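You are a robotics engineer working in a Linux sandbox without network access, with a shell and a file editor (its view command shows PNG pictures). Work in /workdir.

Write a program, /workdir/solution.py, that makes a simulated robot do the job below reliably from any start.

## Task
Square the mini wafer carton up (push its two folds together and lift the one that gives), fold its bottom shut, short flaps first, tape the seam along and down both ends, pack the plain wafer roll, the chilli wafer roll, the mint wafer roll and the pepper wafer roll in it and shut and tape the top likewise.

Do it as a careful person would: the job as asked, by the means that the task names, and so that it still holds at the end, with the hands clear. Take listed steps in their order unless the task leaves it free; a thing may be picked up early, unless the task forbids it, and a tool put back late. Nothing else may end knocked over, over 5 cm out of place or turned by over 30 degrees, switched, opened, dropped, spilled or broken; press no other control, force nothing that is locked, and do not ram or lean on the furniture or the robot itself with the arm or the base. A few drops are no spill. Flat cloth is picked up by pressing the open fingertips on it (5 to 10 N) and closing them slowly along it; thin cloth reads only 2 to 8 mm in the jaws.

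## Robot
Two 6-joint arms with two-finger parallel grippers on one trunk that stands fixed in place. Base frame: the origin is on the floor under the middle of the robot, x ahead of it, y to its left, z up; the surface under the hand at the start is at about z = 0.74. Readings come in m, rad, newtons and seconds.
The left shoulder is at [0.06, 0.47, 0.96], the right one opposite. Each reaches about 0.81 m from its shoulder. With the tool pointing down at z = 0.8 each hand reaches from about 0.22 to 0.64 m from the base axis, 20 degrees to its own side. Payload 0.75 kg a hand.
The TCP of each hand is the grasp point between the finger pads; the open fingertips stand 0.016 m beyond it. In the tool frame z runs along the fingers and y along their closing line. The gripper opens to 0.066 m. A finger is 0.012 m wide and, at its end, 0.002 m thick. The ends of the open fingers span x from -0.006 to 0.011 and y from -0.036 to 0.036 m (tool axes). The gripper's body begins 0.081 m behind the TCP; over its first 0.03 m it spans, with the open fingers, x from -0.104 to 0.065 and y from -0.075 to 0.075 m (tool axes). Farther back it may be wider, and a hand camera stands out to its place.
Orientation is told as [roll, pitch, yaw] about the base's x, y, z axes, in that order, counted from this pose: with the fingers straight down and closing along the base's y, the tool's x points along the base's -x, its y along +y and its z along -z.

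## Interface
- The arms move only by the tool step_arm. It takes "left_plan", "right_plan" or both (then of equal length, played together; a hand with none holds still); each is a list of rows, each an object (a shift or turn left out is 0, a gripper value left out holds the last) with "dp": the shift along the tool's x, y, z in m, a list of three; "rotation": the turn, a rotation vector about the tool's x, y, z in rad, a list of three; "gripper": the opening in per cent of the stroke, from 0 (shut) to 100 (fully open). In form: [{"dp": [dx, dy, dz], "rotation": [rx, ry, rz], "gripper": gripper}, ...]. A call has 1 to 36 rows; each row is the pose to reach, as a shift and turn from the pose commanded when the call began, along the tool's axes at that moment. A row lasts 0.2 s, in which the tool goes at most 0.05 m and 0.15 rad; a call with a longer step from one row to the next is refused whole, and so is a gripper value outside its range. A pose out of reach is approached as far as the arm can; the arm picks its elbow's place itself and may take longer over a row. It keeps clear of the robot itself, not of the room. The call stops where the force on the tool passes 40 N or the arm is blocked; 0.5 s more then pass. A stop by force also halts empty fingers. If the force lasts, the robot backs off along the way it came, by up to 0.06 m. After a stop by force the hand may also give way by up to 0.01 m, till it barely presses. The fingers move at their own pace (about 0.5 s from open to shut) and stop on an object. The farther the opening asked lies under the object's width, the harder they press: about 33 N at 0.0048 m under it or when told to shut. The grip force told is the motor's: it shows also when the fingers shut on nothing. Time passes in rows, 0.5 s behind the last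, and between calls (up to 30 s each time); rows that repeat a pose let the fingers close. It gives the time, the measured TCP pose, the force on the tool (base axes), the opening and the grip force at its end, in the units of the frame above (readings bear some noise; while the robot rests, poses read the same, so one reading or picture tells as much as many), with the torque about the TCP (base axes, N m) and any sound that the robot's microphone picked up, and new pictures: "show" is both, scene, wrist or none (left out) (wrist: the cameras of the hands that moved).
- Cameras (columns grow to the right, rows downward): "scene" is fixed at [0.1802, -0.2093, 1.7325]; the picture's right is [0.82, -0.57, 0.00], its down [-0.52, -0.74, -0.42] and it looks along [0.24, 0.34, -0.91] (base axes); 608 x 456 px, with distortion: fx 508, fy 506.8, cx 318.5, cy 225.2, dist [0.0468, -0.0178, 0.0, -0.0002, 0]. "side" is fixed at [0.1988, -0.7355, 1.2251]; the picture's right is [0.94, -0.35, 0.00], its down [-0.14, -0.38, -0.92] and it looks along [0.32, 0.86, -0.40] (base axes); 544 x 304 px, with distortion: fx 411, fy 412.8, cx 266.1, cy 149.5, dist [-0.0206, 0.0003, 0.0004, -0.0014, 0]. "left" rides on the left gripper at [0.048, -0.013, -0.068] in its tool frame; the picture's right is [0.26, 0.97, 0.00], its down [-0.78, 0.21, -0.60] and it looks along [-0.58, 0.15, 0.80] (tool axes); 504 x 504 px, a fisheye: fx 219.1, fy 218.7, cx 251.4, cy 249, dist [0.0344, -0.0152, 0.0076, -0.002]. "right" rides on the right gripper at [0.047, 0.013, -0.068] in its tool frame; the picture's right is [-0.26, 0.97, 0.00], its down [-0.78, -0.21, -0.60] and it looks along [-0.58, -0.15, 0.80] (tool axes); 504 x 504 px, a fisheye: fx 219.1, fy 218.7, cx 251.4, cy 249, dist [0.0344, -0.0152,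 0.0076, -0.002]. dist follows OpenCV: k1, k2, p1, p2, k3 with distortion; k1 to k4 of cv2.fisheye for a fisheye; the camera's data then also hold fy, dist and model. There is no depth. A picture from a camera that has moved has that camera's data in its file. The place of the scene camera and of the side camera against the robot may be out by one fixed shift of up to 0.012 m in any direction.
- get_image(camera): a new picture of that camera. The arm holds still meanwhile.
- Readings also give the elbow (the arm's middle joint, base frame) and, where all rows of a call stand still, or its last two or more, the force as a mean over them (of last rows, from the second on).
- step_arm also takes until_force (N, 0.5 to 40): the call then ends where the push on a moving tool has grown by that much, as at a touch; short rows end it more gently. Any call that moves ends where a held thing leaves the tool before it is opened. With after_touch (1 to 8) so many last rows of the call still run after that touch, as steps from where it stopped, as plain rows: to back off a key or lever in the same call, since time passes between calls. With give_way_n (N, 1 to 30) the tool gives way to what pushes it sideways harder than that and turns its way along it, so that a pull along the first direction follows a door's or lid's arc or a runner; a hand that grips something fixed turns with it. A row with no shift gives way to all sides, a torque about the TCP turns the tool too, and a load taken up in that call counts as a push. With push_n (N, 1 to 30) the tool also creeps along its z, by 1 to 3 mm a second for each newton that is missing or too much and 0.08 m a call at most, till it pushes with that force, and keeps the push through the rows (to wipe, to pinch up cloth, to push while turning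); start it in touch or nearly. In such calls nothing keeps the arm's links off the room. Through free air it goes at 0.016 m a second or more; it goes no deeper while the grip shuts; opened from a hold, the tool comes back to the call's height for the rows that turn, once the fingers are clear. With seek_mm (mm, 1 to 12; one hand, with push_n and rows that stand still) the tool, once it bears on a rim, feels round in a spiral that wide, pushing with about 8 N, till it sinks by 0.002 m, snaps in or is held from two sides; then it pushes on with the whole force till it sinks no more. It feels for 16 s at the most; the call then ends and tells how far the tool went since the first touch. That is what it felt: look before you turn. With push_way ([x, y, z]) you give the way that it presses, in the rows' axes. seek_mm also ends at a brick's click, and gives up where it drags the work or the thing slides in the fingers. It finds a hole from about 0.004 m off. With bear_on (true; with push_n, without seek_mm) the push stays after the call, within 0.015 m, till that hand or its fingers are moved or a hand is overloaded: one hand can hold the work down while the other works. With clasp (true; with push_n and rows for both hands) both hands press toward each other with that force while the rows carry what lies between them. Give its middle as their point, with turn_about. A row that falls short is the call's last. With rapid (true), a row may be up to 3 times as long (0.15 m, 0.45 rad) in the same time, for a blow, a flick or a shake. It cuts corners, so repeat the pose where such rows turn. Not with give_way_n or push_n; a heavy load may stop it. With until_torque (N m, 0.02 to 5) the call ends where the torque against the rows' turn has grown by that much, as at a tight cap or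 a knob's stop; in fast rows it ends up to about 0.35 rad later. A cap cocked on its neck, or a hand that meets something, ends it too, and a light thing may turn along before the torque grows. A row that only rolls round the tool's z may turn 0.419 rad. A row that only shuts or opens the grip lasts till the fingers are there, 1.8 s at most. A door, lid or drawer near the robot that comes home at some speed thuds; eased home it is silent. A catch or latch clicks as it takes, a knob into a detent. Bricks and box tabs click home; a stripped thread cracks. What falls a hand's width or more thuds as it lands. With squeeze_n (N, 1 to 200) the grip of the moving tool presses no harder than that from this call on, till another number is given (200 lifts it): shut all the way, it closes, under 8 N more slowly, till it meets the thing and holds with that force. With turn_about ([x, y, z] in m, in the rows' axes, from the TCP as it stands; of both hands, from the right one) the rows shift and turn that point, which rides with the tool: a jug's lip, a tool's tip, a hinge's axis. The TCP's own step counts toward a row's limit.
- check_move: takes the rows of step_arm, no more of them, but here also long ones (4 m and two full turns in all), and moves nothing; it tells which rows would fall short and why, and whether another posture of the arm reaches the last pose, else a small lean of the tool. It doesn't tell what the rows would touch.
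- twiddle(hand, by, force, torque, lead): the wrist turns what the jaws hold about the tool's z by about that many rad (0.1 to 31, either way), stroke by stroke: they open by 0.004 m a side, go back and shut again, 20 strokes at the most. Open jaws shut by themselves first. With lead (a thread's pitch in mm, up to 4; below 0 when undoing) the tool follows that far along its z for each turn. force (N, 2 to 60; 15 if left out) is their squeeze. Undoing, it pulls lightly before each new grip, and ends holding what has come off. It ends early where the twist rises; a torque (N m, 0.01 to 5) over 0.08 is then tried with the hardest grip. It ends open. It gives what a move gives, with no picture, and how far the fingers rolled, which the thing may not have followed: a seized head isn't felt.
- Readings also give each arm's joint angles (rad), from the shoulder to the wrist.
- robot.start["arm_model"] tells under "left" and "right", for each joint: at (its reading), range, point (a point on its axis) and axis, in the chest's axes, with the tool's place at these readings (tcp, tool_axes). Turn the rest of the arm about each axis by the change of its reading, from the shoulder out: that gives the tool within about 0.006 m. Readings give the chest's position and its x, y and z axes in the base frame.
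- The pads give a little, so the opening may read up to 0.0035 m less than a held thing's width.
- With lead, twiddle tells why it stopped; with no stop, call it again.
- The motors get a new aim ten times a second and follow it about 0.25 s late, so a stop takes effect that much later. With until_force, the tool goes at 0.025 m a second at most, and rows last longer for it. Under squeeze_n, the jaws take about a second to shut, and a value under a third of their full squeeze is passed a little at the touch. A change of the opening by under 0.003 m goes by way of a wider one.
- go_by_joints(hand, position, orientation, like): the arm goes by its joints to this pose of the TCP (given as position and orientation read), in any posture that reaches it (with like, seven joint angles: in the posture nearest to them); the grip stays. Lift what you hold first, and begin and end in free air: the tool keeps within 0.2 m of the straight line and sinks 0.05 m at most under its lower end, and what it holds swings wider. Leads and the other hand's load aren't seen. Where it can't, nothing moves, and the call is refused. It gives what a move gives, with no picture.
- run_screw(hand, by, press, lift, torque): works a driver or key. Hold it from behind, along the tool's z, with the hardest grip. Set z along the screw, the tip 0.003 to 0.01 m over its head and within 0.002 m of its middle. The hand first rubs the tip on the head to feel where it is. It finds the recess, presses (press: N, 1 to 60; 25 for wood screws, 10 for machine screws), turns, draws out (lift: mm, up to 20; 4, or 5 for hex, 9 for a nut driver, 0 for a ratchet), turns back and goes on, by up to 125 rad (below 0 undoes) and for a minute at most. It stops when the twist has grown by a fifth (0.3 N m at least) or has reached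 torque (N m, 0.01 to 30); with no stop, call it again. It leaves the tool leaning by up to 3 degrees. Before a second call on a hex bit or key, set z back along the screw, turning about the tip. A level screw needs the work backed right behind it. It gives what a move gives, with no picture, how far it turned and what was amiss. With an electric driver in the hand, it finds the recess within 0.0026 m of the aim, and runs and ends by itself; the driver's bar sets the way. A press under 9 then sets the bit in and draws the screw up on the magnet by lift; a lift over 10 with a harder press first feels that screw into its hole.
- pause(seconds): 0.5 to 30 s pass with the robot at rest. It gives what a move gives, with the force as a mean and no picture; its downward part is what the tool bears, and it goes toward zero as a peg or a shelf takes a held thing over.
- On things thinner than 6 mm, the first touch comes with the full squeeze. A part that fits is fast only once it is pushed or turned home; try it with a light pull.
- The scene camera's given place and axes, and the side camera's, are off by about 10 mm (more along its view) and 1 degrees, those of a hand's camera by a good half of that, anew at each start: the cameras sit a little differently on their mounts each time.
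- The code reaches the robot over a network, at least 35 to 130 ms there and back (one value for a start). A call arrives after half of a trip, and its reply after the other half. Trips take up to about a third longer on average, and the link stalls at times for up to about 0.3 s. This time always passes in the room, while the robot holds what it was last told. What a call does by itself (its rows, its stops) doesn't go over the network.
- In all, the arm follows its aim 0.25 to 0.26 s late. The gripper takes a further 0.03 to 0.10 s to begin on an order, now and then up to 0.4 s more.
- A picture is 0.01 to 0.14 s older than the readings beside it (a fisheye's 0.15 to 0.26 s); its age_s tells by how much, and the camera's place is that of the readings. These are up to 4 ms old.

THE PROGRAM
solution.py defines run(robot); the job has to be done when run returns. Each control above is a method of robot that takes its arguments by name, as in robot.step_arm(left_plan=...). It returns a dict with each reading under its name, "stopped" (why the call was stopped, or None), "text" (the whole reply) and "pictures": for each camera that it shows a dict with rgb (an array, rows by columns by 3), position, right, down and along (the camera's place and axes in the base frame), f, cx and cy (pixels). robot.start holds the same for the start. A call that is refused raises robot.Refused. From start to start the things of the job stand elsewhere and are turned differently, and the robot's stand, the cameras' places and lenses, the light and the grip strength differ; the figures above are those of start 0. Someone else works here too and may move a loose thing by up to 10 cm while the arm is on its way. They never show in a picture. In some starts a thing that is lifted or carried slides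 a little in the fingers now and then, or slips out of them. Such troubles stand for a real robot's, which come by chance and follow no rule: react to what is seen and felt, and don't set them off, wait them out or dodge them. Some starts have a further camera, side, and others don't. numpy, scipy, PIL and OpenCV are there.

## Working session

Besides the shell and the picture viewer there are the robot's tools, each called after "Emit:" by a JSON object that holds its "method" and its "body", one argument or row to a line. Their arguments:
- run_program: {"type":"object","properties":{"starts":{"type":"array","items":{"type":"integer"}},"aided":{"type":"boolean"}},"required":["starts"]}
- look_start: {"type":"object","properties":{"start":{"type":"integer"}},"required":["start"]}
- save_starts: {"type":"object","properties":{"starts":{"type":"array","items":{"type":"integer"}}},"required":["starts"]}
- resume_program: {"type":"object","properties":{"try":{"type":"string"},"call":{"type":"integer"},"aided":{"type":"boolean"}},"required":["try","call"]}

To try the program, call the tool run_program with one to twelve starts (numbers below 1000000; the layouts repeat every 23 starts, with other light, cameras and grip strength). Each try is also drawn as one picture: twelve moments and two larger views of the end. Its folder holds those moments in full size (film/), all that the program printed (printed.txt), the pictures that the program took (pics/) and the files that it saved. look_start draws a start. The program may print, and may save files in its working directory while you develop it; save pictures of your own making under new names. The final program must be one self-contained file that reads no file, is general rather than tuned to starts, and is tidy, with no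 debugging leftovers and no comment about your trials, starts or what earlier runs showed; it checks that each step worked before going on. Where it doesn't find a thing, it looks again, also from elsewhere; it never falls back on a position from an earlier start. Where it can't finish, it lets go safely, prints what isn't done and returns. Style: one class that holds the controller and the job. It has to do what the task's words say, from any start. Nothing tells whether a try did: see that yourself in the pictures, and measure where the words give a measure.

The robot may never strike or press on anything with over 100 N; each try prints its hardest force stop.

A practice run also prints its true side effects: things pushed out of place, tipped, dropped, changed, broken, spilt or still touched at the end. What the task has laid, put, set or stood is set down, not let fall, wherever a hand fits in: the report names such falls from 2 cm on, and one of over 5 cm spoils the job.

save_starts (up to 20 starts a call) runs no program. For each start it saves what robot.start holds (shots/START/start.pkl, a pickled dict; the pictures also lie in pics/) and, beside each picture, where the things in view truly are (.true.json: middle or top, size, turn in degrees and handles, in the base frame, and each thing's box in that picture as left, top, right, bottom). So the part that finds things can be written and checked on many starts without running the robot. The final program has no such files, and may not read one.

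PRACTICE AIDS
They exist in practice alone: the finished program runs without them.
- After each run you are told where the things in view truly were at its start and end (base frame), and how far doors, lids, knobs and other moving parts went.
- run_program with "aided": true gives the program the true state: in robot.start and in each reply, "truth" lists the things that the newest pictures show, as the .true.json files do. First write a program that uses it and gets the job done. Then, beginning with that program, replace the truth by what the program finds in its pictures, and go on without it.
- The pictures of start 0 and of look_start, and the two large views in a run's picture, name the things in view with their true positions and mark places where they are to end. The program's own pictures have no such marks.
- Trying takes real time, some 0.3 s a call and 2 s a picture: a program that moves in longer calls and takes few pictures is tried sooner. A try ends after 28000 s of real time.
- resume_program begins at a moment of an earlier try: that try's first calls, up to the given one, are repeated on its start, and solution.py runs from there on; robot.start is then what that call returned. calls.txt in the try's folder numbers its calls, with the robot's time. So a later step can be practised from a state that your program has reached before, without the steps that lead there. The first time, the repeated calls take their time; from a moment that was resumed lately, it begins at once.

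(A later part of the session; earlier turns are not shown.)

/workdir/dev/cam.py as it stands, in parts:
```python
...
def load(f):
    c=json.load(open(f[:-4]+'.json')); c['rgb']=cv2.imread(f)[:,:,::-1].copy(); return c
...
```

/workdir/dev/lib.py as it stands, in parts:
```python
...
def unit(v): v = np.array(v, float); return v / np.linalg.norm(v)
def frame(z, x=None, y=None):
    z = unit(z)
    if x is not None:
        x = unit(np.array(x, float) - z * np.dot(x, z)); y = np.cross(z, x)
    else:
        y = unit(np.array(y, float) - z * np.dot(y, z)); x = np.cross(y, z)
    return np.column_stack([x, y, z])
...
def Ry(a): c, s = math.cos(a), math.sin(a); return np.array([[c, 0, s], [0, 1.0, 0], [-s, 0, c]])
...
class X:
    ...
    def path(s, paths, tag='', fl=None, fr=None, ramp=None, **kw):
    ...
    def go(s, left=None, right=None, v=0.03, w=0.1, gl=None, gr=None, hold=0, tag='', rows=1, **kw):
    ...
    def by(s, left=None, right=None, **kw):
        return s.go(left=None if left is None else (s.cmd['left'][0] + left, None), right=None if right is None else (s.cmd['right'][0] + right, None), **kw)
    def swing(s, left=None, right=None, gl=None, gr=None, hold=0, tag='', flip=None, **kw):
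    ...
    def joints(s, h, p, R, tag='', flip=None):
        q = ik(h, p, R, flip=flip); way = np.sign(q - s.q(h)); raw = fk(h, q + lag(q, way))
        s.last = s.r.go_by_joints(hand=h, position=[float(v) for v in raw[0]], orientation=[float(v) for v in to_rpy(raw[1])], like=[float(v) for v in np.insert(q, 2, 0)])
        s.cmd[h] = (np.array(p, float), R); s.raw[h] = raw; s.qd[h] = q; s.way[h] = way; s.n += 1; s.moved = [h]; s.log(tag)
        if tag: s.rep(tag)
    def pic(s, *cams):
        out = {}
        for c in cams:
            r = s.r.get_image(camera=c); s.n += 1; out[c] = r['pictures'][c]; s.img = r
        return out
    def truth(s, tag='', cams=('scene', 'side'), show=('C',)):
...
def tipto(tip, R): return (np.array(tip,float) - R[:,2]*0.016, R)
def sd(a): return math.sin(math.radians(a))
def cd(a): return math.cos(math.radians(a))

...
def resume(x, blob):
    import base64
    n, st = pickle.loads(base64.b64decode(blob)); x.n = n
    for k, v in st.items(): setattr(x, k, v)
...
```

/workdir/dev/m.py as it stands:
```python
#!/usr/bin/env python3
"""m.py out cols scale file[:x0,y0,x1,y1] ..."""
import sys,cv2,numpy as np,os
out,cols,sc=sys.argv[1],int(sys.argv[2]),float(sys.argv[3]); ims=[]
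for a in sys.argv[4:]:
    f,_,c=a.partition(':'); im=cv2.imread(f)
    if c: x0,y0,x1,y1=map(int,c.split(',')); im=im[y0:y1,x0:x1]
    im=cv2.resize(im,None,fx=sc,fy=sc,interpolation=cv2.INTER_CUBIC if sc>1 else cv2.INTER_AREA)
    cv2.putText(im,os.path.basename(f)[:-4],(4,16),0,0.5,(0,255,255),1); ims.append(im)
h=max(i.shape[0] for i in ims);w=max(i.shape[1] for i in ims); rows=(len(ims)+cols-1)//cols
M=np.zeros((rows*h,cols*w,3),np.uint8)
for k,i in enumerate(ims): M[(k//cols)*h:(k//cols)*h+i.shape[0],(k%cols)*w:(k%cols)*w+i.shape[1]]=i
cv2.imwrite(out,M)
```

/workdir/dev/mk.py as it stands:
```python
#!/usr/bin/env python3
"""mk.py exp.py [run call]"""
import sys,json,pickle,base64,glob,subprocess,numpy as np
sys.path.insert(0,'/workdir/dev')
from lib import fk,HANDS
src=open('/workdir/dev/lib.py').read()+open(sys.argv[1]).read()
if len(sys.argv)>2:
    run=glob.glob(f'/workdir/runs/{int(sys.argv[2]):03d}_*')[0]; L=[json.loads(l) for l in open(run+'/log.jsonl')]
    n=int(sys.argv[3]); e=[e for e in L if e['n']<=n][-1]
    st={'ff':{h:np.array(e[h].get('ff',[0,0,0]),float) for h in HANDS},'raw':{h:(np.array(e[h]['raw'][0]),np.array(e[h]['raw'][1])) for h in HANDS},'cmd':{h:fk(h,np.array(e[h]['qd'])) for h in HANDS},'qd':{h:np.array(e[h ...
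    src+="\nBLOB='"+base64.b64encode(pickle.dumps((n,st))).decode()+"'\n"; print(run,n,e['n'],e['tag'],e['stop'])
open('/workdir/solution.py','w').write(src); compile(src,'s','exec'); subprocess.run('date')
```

```bash
cd /workdir && P=runs/019_start15/pics; ls $P | grep png | tr '\n' ' '; python3 dev/m.py tmp/a.png 2 3 $(ls $P/*right.png | tail -1):130,120,400,330 $(ls $P/*left.png | tail -1):130,120,400,330 runs/008_start15/pics/021_right.png:130,120,400,330 runs/008_start15/pics/025_right.png:130,120,400,330; tail -25 runs/008_start15/solution.py
```

```text
000_left.png 000_right.png 000_scene.png 000_side.png 007_side.png 008_right.png 009_left.png 012_side.png 014_side.png 016_side.png 019_side.png 021_side.png             if n in T: t = T[n]; o += f" | {n} {t.get('centre', t.get('top'))} yaw {t.get('yaw')} tilt {t.get('tilt')}"
        print(o)
        with open('truth.jsonl', 'a') as f: f.write(json.dumps({'n': s.n, 'tag': tag, 'T': T}) + '\n')
        return T

def tipto(tip, R): return (np.array(tip,float) - R[:,2]*0.016, R)
def sd(a): return math.sin(math.radians(a))
def cd(a): return math.cos(math.radians(a))
def run(robot):
    x = X(robot)
    def tool(t): return frame([0,sd(t),-cd(t)], x=[-1,0,0])
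    x.swing(left=([0.365,0.2,0.9],tool(-22)), right=([0.365,-0.25,0.9],tool(0)), gl=0, gr=0)
    for tl,tr,h in ((-22,0,0.0),(-22,25,0.007),(0,0,0.0),(-15,15,0.0)):
        T=x.truth(cams=('side','scene') if 0 else ('side',)); c=np.array(T['C']['centre']); yaw=T['C']['yaw']; u=np.array([cd(yaw),sd(yaw),0])
        a=c-u*0.12; b=c+u*0.265; a[2]=b[2]=0.74; Z=np.array([0,0,1.]); D=np.array([-0.004,0,0]); RL=tool(tl); RR=tool(tr)
        x.go(left=tipto(a-u*0.02+Z*0.05+D,RL), right=tipto(b+u*0.02+Z*0.05+D,RR))
        x.go(left=tipto(a-u*0.02+Z*0.015+D,RL), right=tipto(b+u*0.02+Z*0.015+D,RR))
        x.go(left=tipto(a-u*0.02-Z*0.002+D,RL), right=tipto(b+u*0.02+Z*(h-0.003)+D,RR), v=0.005, hold=1, tag='down')
        x.go(left=tipto(a+u*0.016-Z*0.002+D,RL), right=tipto(b-u*0.018+Z*(h-0.003)+D,RR), v=0.005, hold=2, tag='in')
        x.pic('right')
        x.go(right=tipto(b-u*0.020+Z*(h+0.035)+D,RR), v=0.005, hold=2, tag='lift')
        T=x.truth(cams=('side',)); x.pic('right')
        if T['C left wall']['now']>4: break
        x.go(right=tipto(b-u*0.018+Z*(h+0.0)+D,RR), v=0.01)
        x.go(left=tipto(a-u*0.02+Z*0.01+D,RL), right=tipto(b+u*0.02+Z*0.01+D,RR), v=0.01)
```

View /workdir/tmp/a.png

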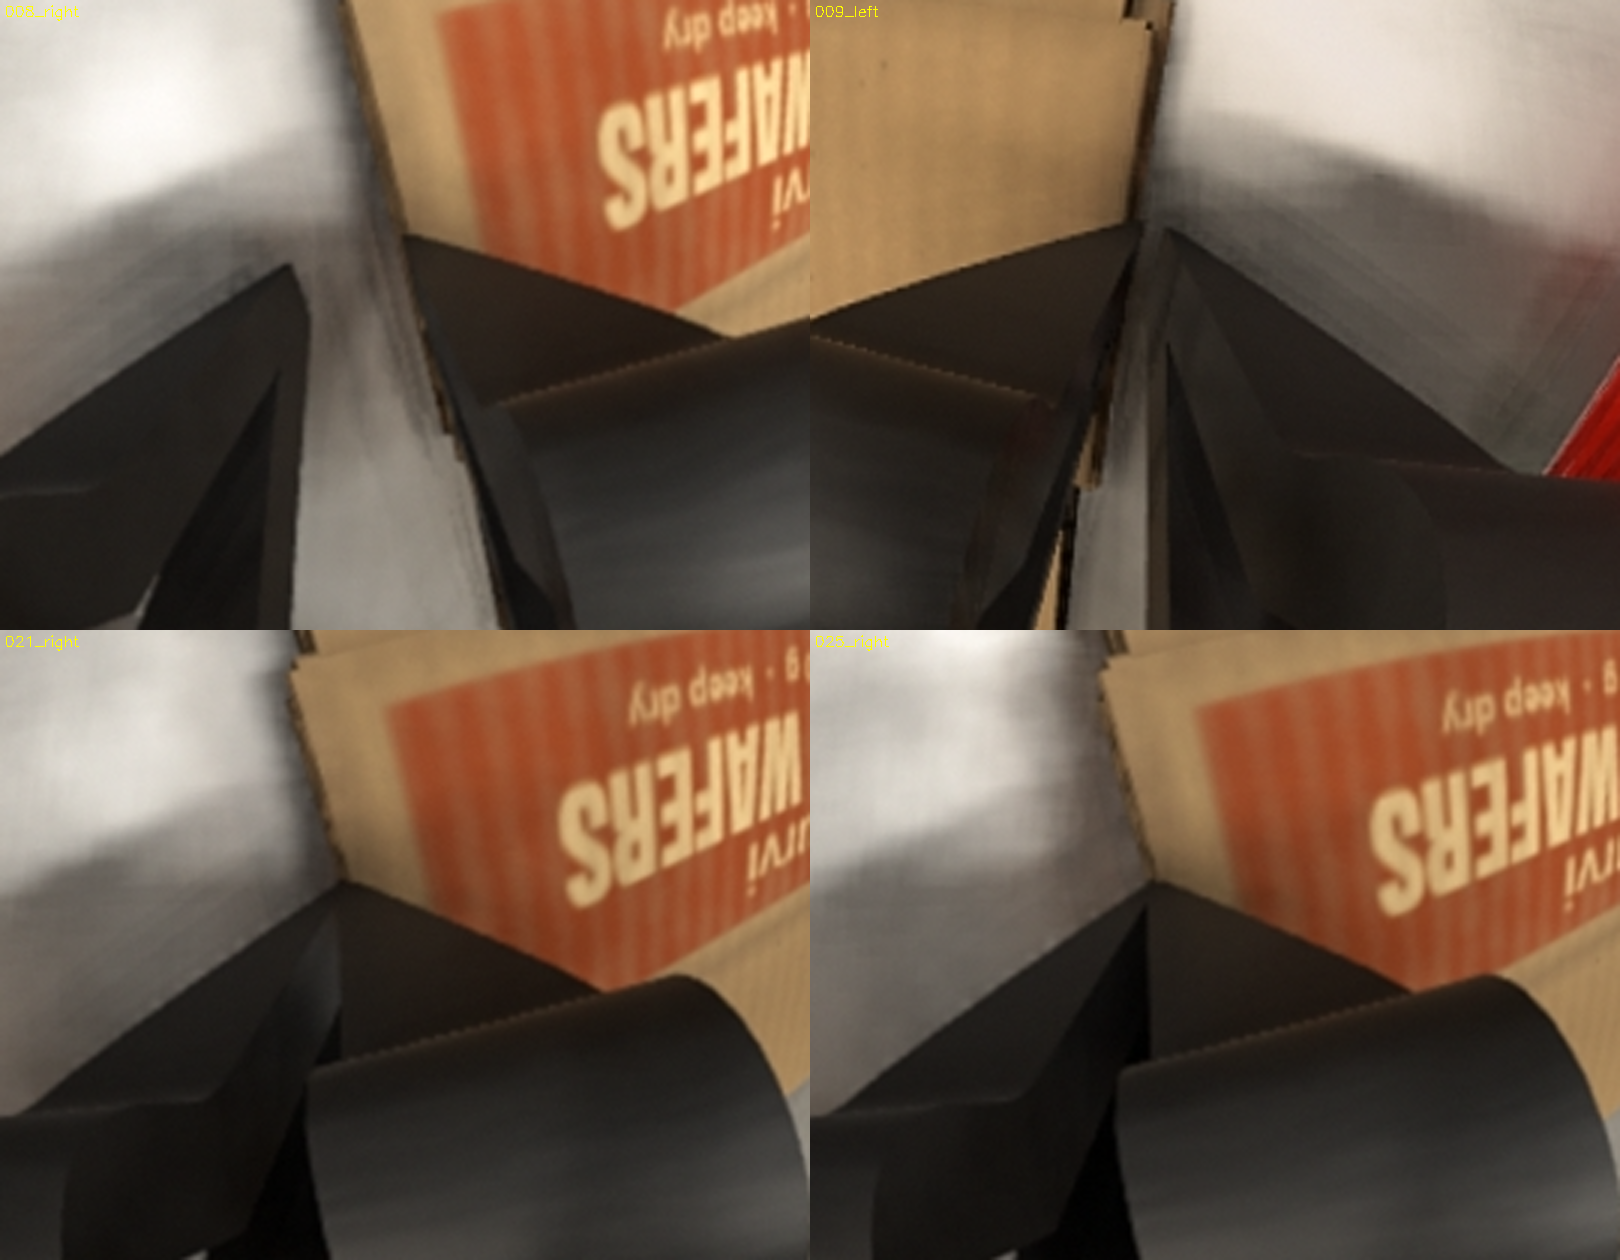

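```bash
cd /workdir && cat >> dev/lib.py <<'E'
def tool(t): return frame([0,sd(t),-cd(t)], x=[-1,0,0])
def poke(xc,y,t,g,z=0.74):
    s=np.sign(t); t=abs(t); w=g/2+0.002
    return tipto([xc,y-s*w*cd(t),z+w*sd(t)],tool(s*t))
E
cat > dev/e1.py <<'E'
def run(robot):
    x = X(robot); resume(x,BLOB)
    for k in range(3):
        x.by(right=[0,0.001,0.010], v=0.004, hold=2, tag='lift'); T=x.truth(cams=('side',))
E
dev/mk.py dev/e1.py 19 12
```

```text
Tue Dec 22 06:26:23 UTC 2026
/workdir/runs/019_start15 12 11 F18 None
```

Emit:
{"method": "resume_program", "body": {
  "try": "runs/019_start15",
  "call": 12,
  "aided": true
}}

```text
start 15: the program ran to its end; ended at 19 s after 6 calls; force stops 0; side effects: mixed case is still touched; mixed case back is still touched; mixed case left is still touched; picture: runs/020_start15/film.png
truly, at the start (base frame, m): mini wafer carton middle [0.365, 0.032, 0.742], turned -90.0 degrees; plain wafer roll middle [0.25, 0.27, 0.765], turned -88.0 degrees; mini wafer carton inside top [0.33, 0.032, 0.816], turned -90.0 degrees; chilli wafer roll middle [0.336, 0.262, 0.765], turned -93.0 degrees; mint wafer roll middle [0.422, 0.27, 0.765], turned -89.0 degrees; pepper wafer roll middle [0.508, 0.262, 0.765], turned -92.0 degrees; mini wafer carton front bottom flap middle [0.287, 0.032, 0.742], turned to 0.0 degrees (shut 90.0, open 0.0); mini wafer carton back bottom flap middle [0.287, -0.112, 0.751], turned to 0.0 degrees (shut 90.0, open 0.0); mini wafer carton left bottom flap middle [0.291, 0.08, 0.748], turned to 0.0 degrees (shut 90.0, open 0.0); mini wafer carton back wall middle [0.365, -0.112, 0.751], turned to 178.0 degrees (shut 90.0, open 0.0); mini wafer carton left wall middle [0.365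, 0.08, 0.748], turned to 2.0 degrees (shut 90.0, open 0.0); mini wafer carton front top flap middle [0.443, 0.032, 0.742], turned to 0.0 degrees (shut 90.0, open 0.0); mini wafer carton back top flap middle [0.443, -0.112, 0.751], turned to 0.0 degrees (shut 90.0, open 0.0); mini wafer carton left top flap middle [0.439, 0.08, 0.748], turned to 0.0 degrees (shut 90.0, open 0.0)
truly, at the end (base frame, m): mini wafer carton middle [0.366, 0.031, 0.742], turned -90.0 degrees; plain wafer roll middle [0.25, 0.27, 0.765], turned -88.0 degrees; mini wafer carton inside top [0.332, 0.031, 0.816], turned -90.0 degrees; chilli wafer roll middle [0.336, 0.262, 0.765], turned -93.0 degrees; mint wafer roll middle [0.422, 0.27, 0.765], turned -89.0 degrees; pepper wafer roll middle [0.508, 0.262, 0.765], turned -92.0 degrees; mini wafer carton left wall middle [0.366, 0.082, 0.764], turned to 14.9 degrees (shut 90.0, open 0.0); mini wafer carton right wall middle [0.367, -0.16, 0.76], turned to 14.9 degrees (shut 90.0, open 0.0); mini wafer carton left bottom flap middle [0.292, 0.081, 0.764], turned to 0.0 degrees (shut 90.0, open 0.0); mini wafer carton left top flap middle [0.44, 0.082, 0.764], turned to 0.0 degrees (shut 90.0, open 0.0); mini wafer carton right top flap middle [0.441, -0.159, 0.76], turned to -0.0 degrees (shut 90.0, open 0.0); mini wafer carton right bottom flap middle [0.293, -0.16, 0.76], turned to -0.0 degrees (shut 90.0, open 0.0); mini wafer carton back wall middle [0.367, -0.109, 0.783], turned to 165.1 degrees (shut 90.0, open 0.0); red tape gun middle [0.387, -0.376, 0.769], turned 6.0 degrees; mini wafer carton front bottom flap middle [0.289, 0.031, 0.742], turned to 0.0 degrees (shut 90.0, open 0.0); mini wafer carton front top flap middle [0.444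, 0.032, 0.742], turned to 0.0 degrees (shut 90.0, open 0.0)
truly, parts that move: mini wafer carton front bottom flap turns from 90 (shut) to 0 (open) degrees: 0 at the start, 0 to 0 on the way, 0 at the end; mini wafer carton back bottom flap turns from 90 (shut) to 0 (open) degrees: 0 at the start, 0 to 0 on the way, 0 at the end; mini wafer carton left bottom flap turns from 90 (shut) to 0 (open) degrees: 0 at the start, 0 to 0 on the way, 0 at the end; mini wafer carton back wall turns from 90 (shut) to 0 (open) degrees: 178 at the start, 165.1 to 178 on the way, 165.1 at the end; mini wafer carton left wall turns from 90 (shut) to 0 (open) degrees: 2 at the start, 2 to 14.9 on the way, 14.9 at the end; mini wafer carton front top flap turns from 90 (shut) to 0 (open) degrees: 0 at the start, 0 to 0 on the way, 0 at the end; mini wafer carton back top flap turns from 90 (shut) to 0 (open) degrees: 0 at the start, 0 to 0 on the way, 0 at the end; mini wafer carton left top flap turns from 90 (shut) to 0 (open) degrees: 0 at the start, 0 to 0 on the way, 0 at the end
#13 lift |r 369,-248,767 e=4,-2,-1 eR=-0,-0,-0 F=0,-27,-2 g=12.0/0
#14  walls r/b/l ?/174.9/5.1 bottom f/b/l/r 0/0/0/? top f/b/l/r 0/0/0/? | C [0.365, 0.032, 0.742] yaw -90.0 tilt 0
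#15 lift |r 370,-247,778 e=5,-3,0 eR=0,-0,-0 F=-1,-26,-0 g=12.2/0
#16  walls r/b/l ?/170.6/9.5 bottom f/b/l/r 0/0/0/? top f/b/l/r 0/0/0/? | C [0.366, 0.032, 0.742] yaw -90.0 tilt 0
#17 lift |r 371,-245,791 e=6,-1,3 eR=0,-0,-1 F=-1,-24,1 g=13.0/0
#18  walls r/b/l ?/165.1/14.9 bottom f/b/l/r 0/0/0/-0 top f/b/l/r 0/0/0/? | C [0.366, 0.031, 0.742] yaw -90.0 tilt 0
```

```bash
cd /workdir && cat > dev/e1.py <<'E'
def run(robot):
    x = X(robot); resume(x,BLOB)
    xc=0.365
    def P(th,yo): return np.array([xc,yo-0.24-0.145*cd(th),0.7436+0.145*sd(th)])
    def Rr(th,yo,t=25): p=P(th,yo); return tipto(p-tool(t)[:,1]*0.009,tool(t))
    def dirn(th): return unit([0,0.24+0.145*cd(th),-0.145*sd(th)])
    yo=0.151
    x.go(left=poke(xc,yo,-24,0.0,0.741),right=[Rr(t,yo) for t in (20,30,40,50)],v=0.01,fl=[0,-10,-1],fr=dirn(50)*10,gl=0,hold=2,tag='50'); x.truth(cams=('side',))
    yo=0.07
    x.go(left=[poke(xc,0.1,-24,0.0,0.741),poke(xc,yo,-42,0.0,0.741)],right=[Rr(50,0.1),Rr(50,yo)],v=0.01,w=0.05,hold=2,tag='shift'); x.truth(cams=('side',))
    x.go(right=[Rr(t,yo) for t in (60,70,80,88)],v=0.01,fl=[0,-10,-1],fr=dirn(88)*11,hold=2,tag='88'); x.truth(cams=('side',))
    x.go(right=(None,None),fr=[0,8,-22],rows=3,hold=1,tag='press')
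    x.go(left=[poke(xc,yo+0.03,-42,0,0.76),poke(xc,yo+0.13,-42,0,0.83)],fl=[0,0,0],ramp=1,tag='away'); x.truth(cams=('side',))
    x.go(right=[Rr(t,yo) for t in (95,105,115)],v=0.01,fr=[0,4,-15],hold=2,tag='115'); x.truth(cams=('side',))
    x.go(right=[Rr(t,yo) for t in (125,135)],v=0.01,fr=[0,2,-10],hold=2,tag='135'); x.truth(cams=('side',))
    x.go(right=[Rr(t,yo) for t in (125,115,105,95,85)],v=0.01,fr=[0,0,0],hold=2,tag='85'); x.truth(cams=('side',))
    x.by(right=[0,-0.06,0.05],tag='off'); x.truth(cams=('side','scene'))
E
dev/mk.py dev/e1.py 20 18
```

```text
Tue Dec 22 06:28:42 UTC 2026
/workdir/runs/020_start15 18 17 lift None
```

Emit:
{"method": "resume_program", "body": {
  "try": "runs/020_start15",
  "call": 18,
  "aided": true
}}

```text
start 15: the program ran to its end; ended at 45 s after 18 calls; force stops 0; side effects: none; picture: runs/021_start15/film.png
truly, at the start (base frame, m): mini wafer carton middle [0.365, 0.032, 0.742], turned -90.0 degrees; plain wafer roll middle [0.25, 0.27, 0.765], turned -88.0 degrees; mini wafer carton inside top [0.33, 0.032, 0.816], turned -90.0 degrees; chilli wafer roll middle [0.336, 0.262, 0.765], turned -93.0 degrees; mint wafer roll middle [0.422, 0.27, 0.765], turned -89.0 degrees; pepper wafer roll middle [0.508, 0.262, 0.765], turned -92.0 degrees; mini wafer carton front bottom flap middle [0.287, 0.032, 0.742], turned to 0.0 degrees (shut 90.0, open 0.0); mini wafer carton back bottom flap middle [0.287, -0.112, 0.751], turned to 0.0 degrees (shut 90.0, open 0.0); mini wafer carton left bottom flap middle [0.291, 0.08, 0.748], turned to 0.0 degrees (shut 90.0, open 0.0); mini wafer carton back wall middle [0.365, -0.112, 0.751], turned to 178.0 degrees (shut 90.0, open 0.0); mini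 wafer carton left wall middle [0.365, 0.08, 0.748], turned to 2.0 degrees (shut 90.0, open 0.0); mini wafer carton front top flap middle [0.443, 0.032, 0.742], turned to 0.0 degrees (shut 90.0, open 0.0); mini wafer carton back top flap middle [0.443, -0.112, 0.751], turned to 0.0 degrees (shut 90.0, open 0.0); mini wafer carton left top flap middle [0.439, 0.08, 0.748], turned to 0.0 degrees (shut 90.0, open 0.0)
truly, at the end (base frame, m): mini wafer carton middle [0.357, -0.065, 0.742], turned -88.0 degrees; plain wafer roll middle [0.25, 0.27, 0.765], turned -88.0 degrees; chilli wafer roll middle [0.336, 0.262, 0.765], turned -93.0 degrees; mint wafer roll middle [0.422, 0.27, 0.765], turned -89.0 degrees; pepper wafer roll middle [0.508, 0.262, 0.765], turned -92.0 degrees; mini wafer carton right wall middle [0.362, -0.198, 0.815], turned to 81.4 degrees (shut 90.0, open 0.0); mini wafer carton left wall middle [0.353, 0.046, 0.816], turned to 81.4 degrees (shut 90.0, open 0.0); mini wafer carton right top flap middle [0.436, -0.195, 0.815], turned to -0.0 degrees (shut 90.0, open 0.0); mini wafer carton right bottom flap middle [0.288, -0.2, 0.815], turned to -0.0 degrees (shut 90.0, open 0.0); mini wafer carton left top flap middle [0.427, 0.049, 0.816], turned to 0.0 degrees (shut 90.0, open 0.0); mini wafer carton back wall middle [0.358, -0.087, 0.889], turned to 98.6 degrees (shut 90.0, open 0.0); mini wafer carton left bottom flap middle [0.279, 0.043, 0.816], turned to 0.0 degrees (shut 90.0, open 0.0); mini wafer carton back top flap middle [0.435, -0.084, 0.889], turned to 0.0 degrees (shut 90.0, open 0.0); mini wafer carton back bottom flap middle [0.28, -0.089, 0.889], turned to 0.0 degrees (shut 90.0, open 0.0); red tape gun middle [0.387, -0.376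, 0.769], turned 6.0 degrees; mini wafer carton front bottom flap middle [0.279, -0.068, 0.742], turned to 0.9 degrees (shut 90.0, open 0.0)
truly, parts that move: mini wafer carton front bottom flap turns from 90 (shut) to 0 (open) degrees: 0 at the start, 0 to 0.9 on the way, 0.9 at the end; mini wafer carton back bottom flap turns from 90 (shut) to 0 (open) degrees: 0 at the start, 0 to 0 on the way, 0 at the end; mini wafer carton left bottom flap turns from 90 (shut) to 0 (open) degrees: 0 at the start, 0 to 0 on the way, 0 at the end; mini wafer carton back wall turns from 90 (shut) to 0 (open) degrees: 178 at the start, 45 to 178 on the way, 98.6 at the end; mini wafer carton left wall turns from 90 (shut) to 0 (open) degrees: 2 at the start, 2 to 135 on the way, 81.4 at the end; mini wafer carton front top flap turns from 90 (shut) to 0 (open) degrees: 0 at the start, 0 to 0.1 on the way, 0.1 at the end; mini wafer carton back top flap turns from 90 (shut) to 0 (open) degrees: 0 at the start, 0 to 0 on the way, 0 at the end; mini wafer carton left top flap turns from 90 (shut) to 0 (open) degrees: 0 at the start, 0 to 0 on the way, 0 at the end
#19 50 |l 366,154,759 e=1,-6,3 eR=-0,-0,-0 F=0,8,-2 g=0.1/18 |r 367,-192,874 e=2,5,9 eR=1,-1,-0 F=0,-6,3 g=17.1/0
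#20  walls r/b/l 58.4/121.6/58.4 bottom f/b/l/r 0.1/0/0/-0 top f/b/l/r 0/0/0/? | C [0.362, 0.022, 0.743] yaw -90.0 tilt 1
#21 shift |l 365,81,754 e=-0,-1,0 eR=0,-0,-0 F=0,11,2 g=0.1/17 |r 366,-273,872 e=1,5,7 eR=1,-1,0 F=3,-6,7 g=16.7/0
#22  walls r/b/l 56.8/123.2/56.8 bottom f/b/l/r 0.1/?/0/-0 top f/b/l/r 0/0/0/? | C [0.359, -0.056, 0.742] yaw -89.0 tilt 0
#23 88 |r 364,-190,898 e=-1,-0,-2 eR=-0,0,0 F=-4,-12,5 g=15.8/0
#24  walls r/b/l 93.7/86.3/93.7 bottom f/b/l/r 0.1/0/0/-0 top f/b/l/r 0.1/0/0/? | C [0.358, -0.062, 0.743] yaw -89.0 tilt 1
#25 press |r 364,-190,896 e=-1,-0,-3 eR=-0,0,0 F=2,-7,19 g=17.6/1
#26 away |l 364,213,842 e=-1,1,-2 eR=0,0,-0 F=3,-2,-2 g=0.1/17
#27  walls r/b/l 95.1/84.9/95.1 bottom f/b/l/r 0.3/0/0/-0 top f/b/l/r 0.1/0/0/? | C [0.358, -0.065, 0.742] yaw -89.0 tilt 0
#28 115 |r 357,-123,874 e=-8,1,-12 eR=-1,1,0 F=-1,0,6 g=17.8/1
#29  walls r/b/l 124.4/55.6/124.4 bottom f/b/l/r 0.9/0/0/-0 top f/b/l/r 0.1/0/0/? | C [0.357, -0.069, 0.742] yaw -89.0 tilt 0
#30 135 |r 364,-85,856 e=-1,-3,-1 eR=-0,0,0 F=-4,-8,14 g=17.4/1
#31  walls r/b/l 135/45/135 bottom f/b/l/r 0.9/0/0/-0 top f/b/l/r 0.1/0/0/? | C [0.361, -0.053, 0.742] yaw -89.0 tilt 0
#32 85 |r 363,-198,898 e=-2,-1,-1 eR=-0,0,0 F=3,2,-1 g=17.4/0
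#33  walls r/b/l 91.1/88.9/91.1 bottom f/b/l/r 0.9/0/0/-0 top f/b/l/r 0.1/0/0/? | C [0.357, -0.065, 0.742] yaw -88.0 tilt 0
#34 off |r 364,-259,949 e=-1,-1,0 eR=-0,-0,0 F=4,1,-0 g=17.4/0
#36  walls r/b/l 81.4/98.6/81.4 bottom f/b/l/r 0.9/0/0/-0 top f/b/l/r ?/0/0/-0 | C [0.357, -0.065, 0.742] yaw -88.0 tilt 0
```

```bash
cd /workdir && cat > dev/e1.py <<'E'
def run(robot):
    x = X(robot); resume(x,BLOB)
    xc=0.365
    def P(th,yo): return np.array([xc,yo-0.24-0.145*cd(th),0.7436+0.145*sd(th)])
    def Rr(th,yo,t=25): p=P(th,yo); return tipto(p-tool(t)[:,1]*0.009,tool(t))
    def dirn(th): return unit([0,0.24+0.145*cd(th),-0.145*sd(th)])
    yo=0.151
    x.go(left=poke(xc,yo,-24,0.0,0.741),right=[Rr(t,yo) for t in (20,30,40,50)],v=0.015,fl=[0,-10,-1],fr=dirn(50)*10,gl=0,tag='50')
    yo=0.06; xc=0.465
    x.go(left=[poke(xc-0.04,0.08,-24,0.0,0.741),poke(xc,yo,-42,0.0,0.741)],right=[Rr(50,0.08),Rr(50,yo)],v=0.015,w=0.07,tag='shift')
    x.go(right=[Rr(t,yo) for t in (60,70,80,86)],v=0.015,fl=[0,-10,-1],fr=dirn(88)*11,tag='88')
    x.go(right=(None,None),fr=[0,8,-22],rows=3,tag='press')
    x.go(left=[poke(xc,yo+0.03,-42,0,0.76),poke(xc,yo+0.13,-42,0,0.85)],fl=[0,0,0],ramp=1,tag='away')
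    x.go(right=[Rr(t,yo) for t in (95,105,115,125,132)],v=0.015,fr=[0,2,-12],hold=1,tag='135')
    x.go(right=[Rr(t,yo) for t in (125,115,105,95,80)],v=0.02,fr=[0,0,0],ramp=1,tag='85')
    x.by(right=[0,-0.06,0.06],tag='off'); T=x.truth(cams=('side','scene'))
    B=np.array(T['C back wall']['centre']); yaw=T['C']['yaw']+90; f=np.array([cd(yaw),sd(yaw),0]); l=np.cross(Z,f)
    RP=frame(f*cd(8)-Z*sd(8),x=-l); G=B-f*0.072
    x.go(right=(G-f*0.09+Z*0.1-l*0.1,None),gr=70)
    x.swing(right=(G-f*0.08+Z*0.012,RP),tag='pre'); x.pic('right')
    x.go(right=(G,RP),v=0.02,tag='in'); x.go(gr=0,hold=2,tag='pinch'); x.truth(cams=('side',))
    x.by(right=[0,0,0.07],tag='up')
    W=np.array([0.38,-0.03,0.74])
    RS=frame(-Z,x=-EY)
    x.go(right=(W+[0.074,0,0.072+0.081+0.03+0.06],Ry(math.radians(-12))@RS),tag='turn'); x.truth(cams=('side',))
E
dev/mk.py dev/e1.py 20 18
```

```text
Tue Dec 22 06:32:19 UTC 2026
/workdir/runs/020_start15 18 17 lift None
```

Emit:
{"method": "resume_program", "body": {
  "try": "runs/020_start15",
  "call": 18,
  "aided": true
}}

```text
start 15: the program ran to its end; ended at 52 s after 19 calls; force stops 1, the hardest at 40 N; side effects: mixed case back bottom is still touched; picture: runs/022_start15/film.png
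truly, at the start (base frame, m): mini wafer carton middle [0.365, 0.032, 0.742], turned -90.0 degrees; plain wafer roll middle [0.25, 0.27, 0.765], turned -88.0 degrees; mini wafer carton inside top [0.33, 0.032, 0.816], turned -90.0 degrees; chilli wafer roll middle [0.336, 0.262, 0.765], turned -93.0 degrees; mint wafer roll middle [0.422, 0.27, 0.765], turned -89.0 degrees; pepper wafer roll middle [0.508, 0.262, 0.765], turned -92.0 degrees; mini wafer carton front bottom flap middle [0.287, 0.032, 0.742], turned to 0.0 degrees (shut 90.0, open 0.0); mini wafer carton back bottom flap middle [0.287, -0.112, 0.751], turned to 0.0 degrees (shut 90.0, open 0.0); mini wafer carton left bottom flap middle [0.291, 0.08, 0.748], turned to 0.0 degrees (shut 90.0, open 0.0); mini wafer carton back wall middle [0.365, -0.112, 0.751], turned to 178.0 degrees (shut 90.0, open 0.0); mini wafer carton left wall middle [0.365, 0.08, 0.748], turned to 2.0 degrees (shut 90.0, open 0.0); mini wafer carton front top flap middle [0.443, 0.032, 0.742], turned to 0.0 degrees (shut 90.0, open 0.0); mini wafer carton back top flap middle [0.443, -0.112, 0.751], turned to 0.0 degrees (shut 90.0, open 0.0); mini wafer carton left top flap middle [0.439, 0.08, 0.748], turned to 0.0 degrees (shut 90.0, open 0.0)
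truly, at the end (base frame, m): mini wafer carton middle [0.326, 0.002, 0.894], turned -87.0 degrees; plain wafer roll middle [0.25, 0.27, 0.765], turned -88.0 degrees; mini wafer carton inside top [0.39, 0.004, 0.945], turned -87.0 degrees; chilli wafer roll middle [0.336, 0.262, 0.765], turned -93.0 degrees; mint wafer roll middle [0.422, 0.27, 0.765], turned -89.0 degrees; pepper wafer roll middle [0.508, 0.262, 0.765], turned -92.0 degrees; mini wafer carton back bottom flap middle [0.451, -0.031, 1.002], turned to -0.7 degrees (shut 90.0, open 0.0); mini wafer carton back wall middle [0.468, -0.029, 0.926], turned to 105.0 degrees (shut 90.0, open 0.0); mini wafer carton left top flap middle [0.408, 0.11, 0.84], turned to 0.0 degrees (shut 90.0, open 0.0); mini wafer carton left wall middle [0.391, 0.108, 0.912], turned to 75.0 degrees (shut 90.0, open 0.0); mini wafer carton right bottom flap middle [0.385, -0.137, 0.98], turned to -0.0 degrees (shut 90.0, open 0.0); mini wafer carton right wall middle [0.402, -0.135, 0.909], turned to 75.0 degrees (shut 90.0, open 0.0); mini wafer carton back top flap middle [0.485, -0.027, 0.851], turned to 0.0 degrees (shut 90.0, open 0.0); mini wafer carton front bottom flap middle [0.309, 0.0, 0.97], turned to 0.2 degrees (shut 90.0, open 0.0); mini wafer carton left bottom flap middle [0.375, 0.106, 0.984], turned to 0.0 degrees (shut 90.0, open 0.0); mini wafer carton right top flap middle [0.418, -0.133, 0.837], turned to -0.0 degrees (shut 90.0, open 0.0)
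truly, parts that move: mini wafer carton front bottom flap turns from 90 (shut) to 0 (open) degrees: 0 at the start, 0 to 0.2 on the way, 0.2 at the end; mini wafer carton back bottom flap turns from 90 (shut) to 0 (open) degrees: 0 at the start, -2 to 0.6 on the way, -0.7 at the end; mini wafer carton left bottom flap turns from 90 (shut) to 0 (open) degrees: 0 at the start, 0 to 0 on the way, 0 at the end; mini wafer carton back wall turns from 90 (shut) to 0 (open) degrees: 178 at the start, 45 to 178 on the way, 105 at the end; mini wafer carton left wall turns from 90 (shut) to 0 (open) degrees: 2 at the start, 2 to 135 on the way, 75 at the end; mini wafer carton front top flap turns from 90 (shut) to 0 (open) degrees: 0 at the start, 0 to 1.8 on the way, 1.8 at the end; mini wafer carton back top flap turns from 90 (shut) to 0 (open) degrees: 0 at the start, 0 to 0 on the way, 0 at the end; mini wafer carton left top flap turns from 90 (shut) to 0 (open) degrees: 0 at the start, 0 to 0 on the way, 0 at the end
#19 50 |l 365,154,759 e=0,-6,2 eR=-0,-0,-0 F=1,8,-2 g=0.1/17 |r 366,-192,874 e=1,5,9 eR=1,-1,-0 F=0,-6,3 g=16.8/0
#20 shift STOP=stopped in row 12 (left hand): the force on the tool passed its limit at 40 N (the reading |l 428,81,760 e=-37,9,6 eR=15,-0,-1 F=2,-0,0 g=0.1/0 |r 463,-267,874 e=-2,21,8 eR=1,-0,0 F=-1,-2,0 g=16.8/0
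#21 88 |r 470,-216,898 e=5,-11,-1 eR=-1,-1,-1 F=-2,-20,0 g=13.9/0
#22 press |r 466,-216,893 e=1,-11,-6 eR=-2,1,0 F=-4,-18,16 g=15.4/0
#23 away |l 467,200,871 e=2,-2,8 eR=-1,-1,-0 F=5,-2,-3 g=0.1/0
#24 135 |r 461,-98,857 e=-4,-0,-5 eR=-1,0,0 F=-3,-6,7 g=17.3/0
#25 85 |r 466,-216,904 e=1,4,7 eR=1,-1,0 F=4,1,-2 g=17.3/0
#26 off |r 463,-276,964 e=-2,4,7 eR=0,-1,0 F=1,0,-2 g=17.3/0
#28  walls r/b/l 74.6/105.4/74.6 bottom f/b/l/r ?/0/0/-0 top f/b/l/r ?/0/0/-0 | C [0.45, -0.047, 0.742] yaw -86.0 tilt 0
#30 pre |r 303,-93,901 e=1,3,4 eR=0,-0,-0 F=1,0,2 g=46.6/0
#32 in |r 383,-85,892 e=2,5,7 eR=1,-1,-0 F=-2,-3,2 g=46.6/0
#33 pinch |r 383,-84,892 e=2,6,7 eR=1,-1,0 F=-1,-3,2 g=2.6/22
#34  walls r/b/l 74.5/105.5/74.5 bottom f/b/l/r 0.2/-2/0/-0 top f/b/l/r 1.8/0/0/-0 | C [0.444, -0.048, 0.746] yaw -86.0 tilt 3
#35 up |r 383,-87,958 e=1,3,3 eR=0,-0,-0 F=-1,-0,-4 g=2.4/22
#36 turn |r 453,-28,990 e=-1,2,7 eR=1,-2,0 F=-4,-4,-2 g=2.4/22
#37  walls r/b/l 75/105/75 bottom f/b/l/r 0.2/-0.7/0/-0 top f/b/l/r ?/0/0/-0 | C [0.326, 0.002, 0.894] yaw -87.0 tilt 77
```

View /workdir/runs/022_start15/film.png

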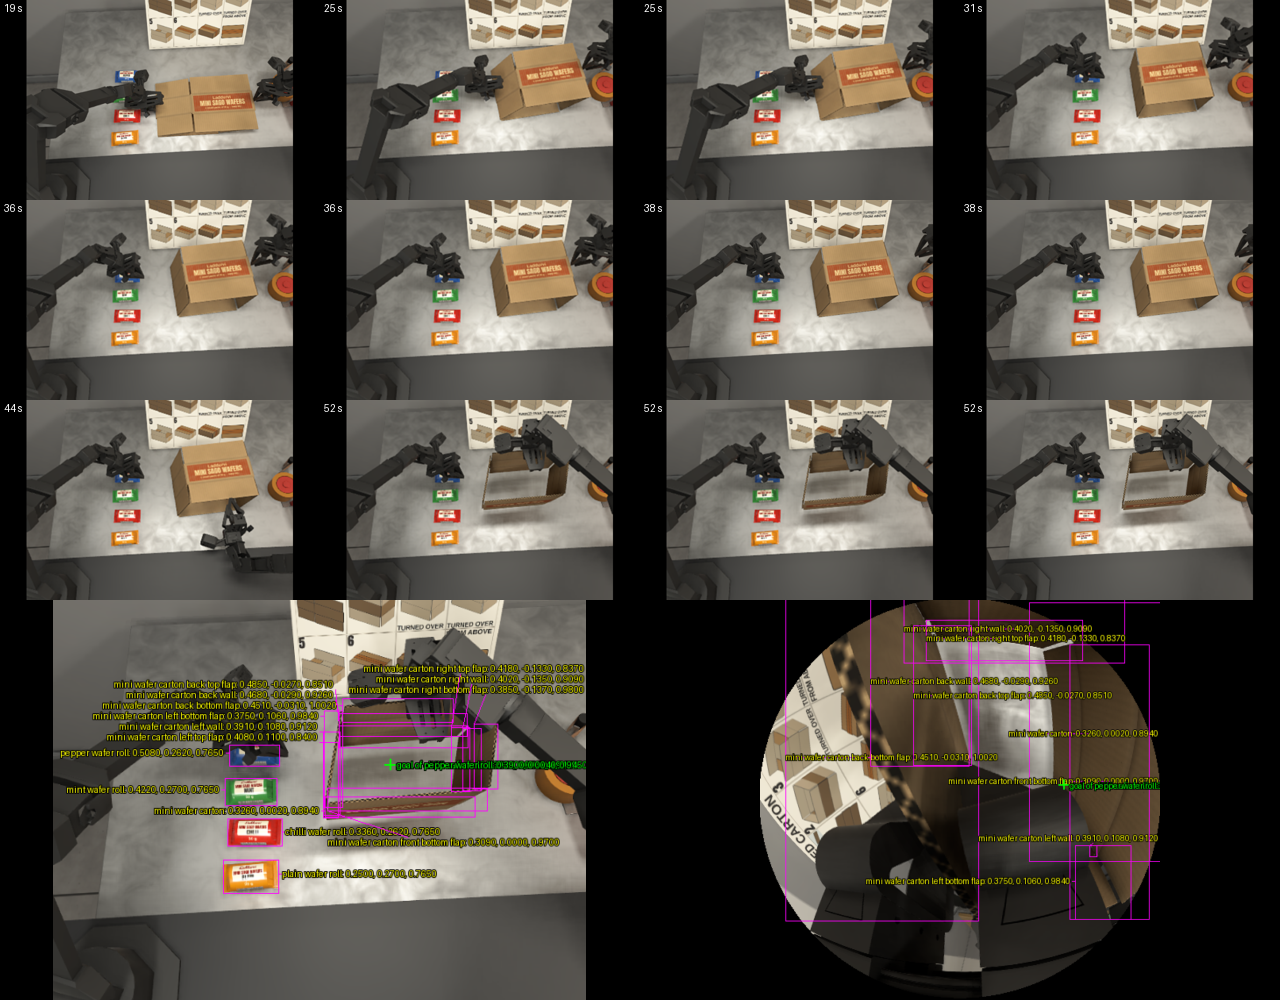

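```bash
cd /workdir && cat >> dev/lib.py <<'E'
def boxpose(T):
    c=np.array(T['C']['centre']); b=np.array(T['C back wall']['centre']); yaw=T['C']['yaw']
    return (c+b)/2,yaw
E
cat > dev/e1.py <<'E'
def run(robot):
    x = X(robot); resume(x,BLOB)
    RS=frame(-Z,x=-EY)
    x.joints('right',[0.45,-0.05,0.97],RS); x.joints('left',[0.38,0.2,1.0],tool(-50))
    x.go(right=([0.45,-0.05,0.922],RS),v=0.015,hold=1,tag='set'); x.go(gr=60,hold=1); x.by(right=[0,0,0.08]); T=x.truth()
    C,yaw=boxpose(T); print(C,yaw)
    def tip(s,al,r=0.05,off=0.006): 
        d=np.array([0,-s*sd(al),cd(al)]); n=np.array([0,s*cd(al),sd(al)])
        return tipto(np.array([C[0],C[1]+s*0.12,0.889])+d*r+n*off,tool(-s*50))
    x.swing(right=([0.38,-0.22,1.02],tool(50)),gr=0)
    x.go(left=tip(1,-25),right=tip(-1,-25),gl=0,tag='pre')
    for a0,a1 in ((0,45),(45,90),(90,115)):
        A=np.linspace(a0,a1,4)
        x.go(left=[tip(1,a) for a in A],right=[tip(-1,a) for a in A],v=0.015,hold=2,tag=f'{a1}'); x.truth(cams=('side',))
    x.pic('scene')
    x.by(left=[0,0.05,0.12],right=[0,-0.05,0.12],tag='off'); x.truth()
E
dev/mk.py dev/e1.py 22 37
```

```text
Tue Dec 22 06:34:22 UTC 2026
/workdir/runs/022_start15 37 36 turn None
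```

Emit:
{"method": "resume_program", "body": {
  "try": "runs/022_start15",
  "call": 37,
  "aided": true
}}

```text
start 15: the program crashed; ended at 52 s after 0 calls; force stops 1, the hardest at 40 N; side effects: mixed case back bottom is still touched; picture: runs/023_start15/film.png
truly, at the start (base frame, m): mini wafer carton middle [0.365, 0.032, 0.742], turned -90.0 degrees; plain wafer roll middle [0.25, 0.27, 0.765], turned -88.0 degrees; mini wafer carton inside top [0.33, 0.032, 0.816], turned -90.0 degrees; chilli wafer roll middle [0.336, 0.262, 0.765], turned -93.0 degrees; mint wafer roll middle [0.422, 0.27, 0.765], turned -89.0 degrees; pepper wafer roll middle [0.508, 0.262, 0.765], turned -92.0 degrees; mini wafer carton front bottom flap middle [0.287, 0.032, 0.742], turned to 0.0 degrees (shut 90.0, open 0.0); mini wafer carton back bottom flap middle [0.287, -0.112, 0.751], turned to 0.0 degrees (shut 90.0, open 0.0); mini wafer carton left bottom flap middle [0.291, 0.08, 0.748], turned to 0.0 degrees (shut 90.0, open 0.0); mini wafer carton back wall middle [0.365, -0.112, 0.751], turned to 178.0 degrees (shut 90.0, open 0.0); mini wafer carton left wall middle [0.365, 0.08, 0.748], turned to 2.0 degrees (shut 90.0, open 0.0); mini wafer carton front top flap middle [0.443, 0.032, 0.742], turned to 0.0 degrees (shut 90.0, open 0.0); mini wafer carton back top flap middle [0.443, -0.112, 0.751], turned to 0.0 degrees (shut 90.0, open 0.0); mini wafer carton left top flap middle [0.439, 0.08, 0.748], turned to 0.0 degrees (shut 90.0, open 0.0)
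truly, at the end (base frame, m): mini wafer carton middle [0.326, 0.002, 0.894], turned -87.0 degrees; plain wafer roll middle [0.25, 0.27, 0.765], turned -88.0 degrees; mini wafer carton inside top [0.39, 0.004, 0.945], turned -87.0 degrees; chilli wafer roll middle [0.336, 0.262, 0.765], turned -93.0 degrees; mint wafer roll middle [0.422, 0.27, 0.765], turned -89.0 degrees; pepper wafer roll middle [0.508, 0.262, 0.765], turned -92.0 degrees; mini wafer carton back bottom flap middle [0.451, -0.031, 1.002], turned to -0.7 degrees (shut 90.0, open 0.0); mini wafer carton back wall middle [0.468, -0.029, 0.926], turned to 105.0 degrees (shut 90.0, open 0.0); mini wafer carton left top flap middle [0.408, 0.11, 0.84], turned to 0.0 degrees (shut 90.0, open 0.0); mini wafer carton left wall middle [0.391, 0.108, 0.912], turned to 75.0 degrees (shut 90.0, open 0.0); mini wafer carton right bottom flap middle [0.385, -0.137, 0.98], turned to -0.0 degrees (shut 90.0, open 0.0); mini wafer carton right wall middle [0.402, -0.135, 0.909], turned to 75.0 degrees (shut 90.0, open 0.0); mini wafer carton back top flap middle [0.485, -0.027, 0.851], turned to 0.0 degrees (shut 90.0, open 0.0); mini wafer carton front bottom flap middle [0.309, 0.0, 0.97], turned to 0.2 degrees (shut 90.0, open 0.0); mini wafer carton left bottom flap middle [0.375, 0.106, 0.984], turned to 0.0 degrees (shut 90.0, open 0.0); mini wafer carton right top flap middle [0.418, -0.134, 0.837], turned to -0.0 degrees (shut 90.0, open 0.0)
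truly, parts that move: mini wafer carton front bottom flap turns from 90 (shut) to 0 (open) degrees: 0 at the start, 0 to 0.2 on the way, 0.2 at the end; mini wafer carton back bottom flap turns from 90 (shut) to 0 (open) degrees: 0 at the start, -2 to 0.6 on the way, -0.7 at the end; mini wafer carton left bottom flap turns from 90 (shut) to 0 (open) degrees: 0 at the start, 0 to 0 on the way, 0 at the end; mini wafer carton back wall turns from 90 (shut) to 0 (open) degrees: 178 at the start, 45 to 178 on the way, 105 at the end; mini wafer carton left wall turns from 90 (shut) to 0 (open) degrees: 2 at the start, 2 to 135 on the way, 75 at the end; mini wafer carton front top flap turns from 90 (shut) to 0 (open) degrees: 0 at the start, 0 to 1.8 on the way, 1.3 at the end; mini wafer carton back top flap turns from 90 (shut) to 0 (open) degrees: 0 at the start, 0 to 0 on the way, 0 at the end; mini wafer carton left top flap turns from 90 (shut) to 0 (open) degrees: 0 at the start, 0 to 0 on the way, 0 at the end
Traceback (most recent call last):
  File "solution.py", line 211, in run
    x.joints('right',[0.45,-0.05,0.97],RS); x.joints('left',[0.38,0.2,1.0],tool(-50))
    ~~~~~~~~^^^^^^^^^^^^^^^^^^^^^^^^^^^^^^
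  File "solution.py", line 159, in joints
    q = ik(h, p, R, flip=flip); way = np.sign(q - s.q(h)); raw = fk(h, q + lag(q, way))
                                              ~~^~~~~~~~
TypeError: unsupported operand type(s) for -: 'NoneType' and 'float'
```

```bash
cd /workdir && cat >> dev/mk.py <<'E'
import os,io,contextlib,traceback
import lib
class Mock:
    class Refused(Exception): pass
    def __init__(s):
        s.start=pickle.load(open('/workdir/shots/15/start.pkl','rb')); s.T=[]
        if len(sys.argv)>2 and os.path.exists(run+'/truth.jsonl'):
            D={}
            for l in open(run+'/truth.jsonl'):
                e=json.loads(l)
                if e['n']<=n: D.update(e['T'])
            s.T=list(D.values())
        if os.environ.get('T'): exec(os.environ['T'],{'T':{t['name'].replace('mini wafer carton','C'):t for t in s.T}})
    def step_arm(s,**k): return s.start
    go_by_joints=pause=step_arm
    def get_image(s,camera): return {'pictures':s.start['pictures'],'truth':s.T}
os.chdir('/tmp'); ns={}; exec(compile(src,'solution.py','exec'),ns)
try:
    with contextlib.redirect_stdout(io.StringIO()): ns['run'](Mock())
    print('dry run ok')
except Exception as e: print('DRY FAIL',repr(e)[:300], traceback.extract_tb(e.__traceback__)[1].lineno-open('/workdir/dev/lib.py').read().count('\n'))
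E
sed -i "s/\[0.45,-0.05,0.97\]/[0.44,-0.07,0.96]/; s/\[0.45,-0.05,0.922\]/[0.44,-0.07,0.922]/" dev/e1.py; T="T['C']['centre']=[0.295,-0.03,0.85];T['C back wall']['centre']=[0.44,-0.07,0.85]" dev/mk.py dev/e1.py 22 37
```

```text
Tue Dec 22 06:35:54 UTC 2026
/workdir/runs/022_start15 37 36 turn None
dry run ok
```

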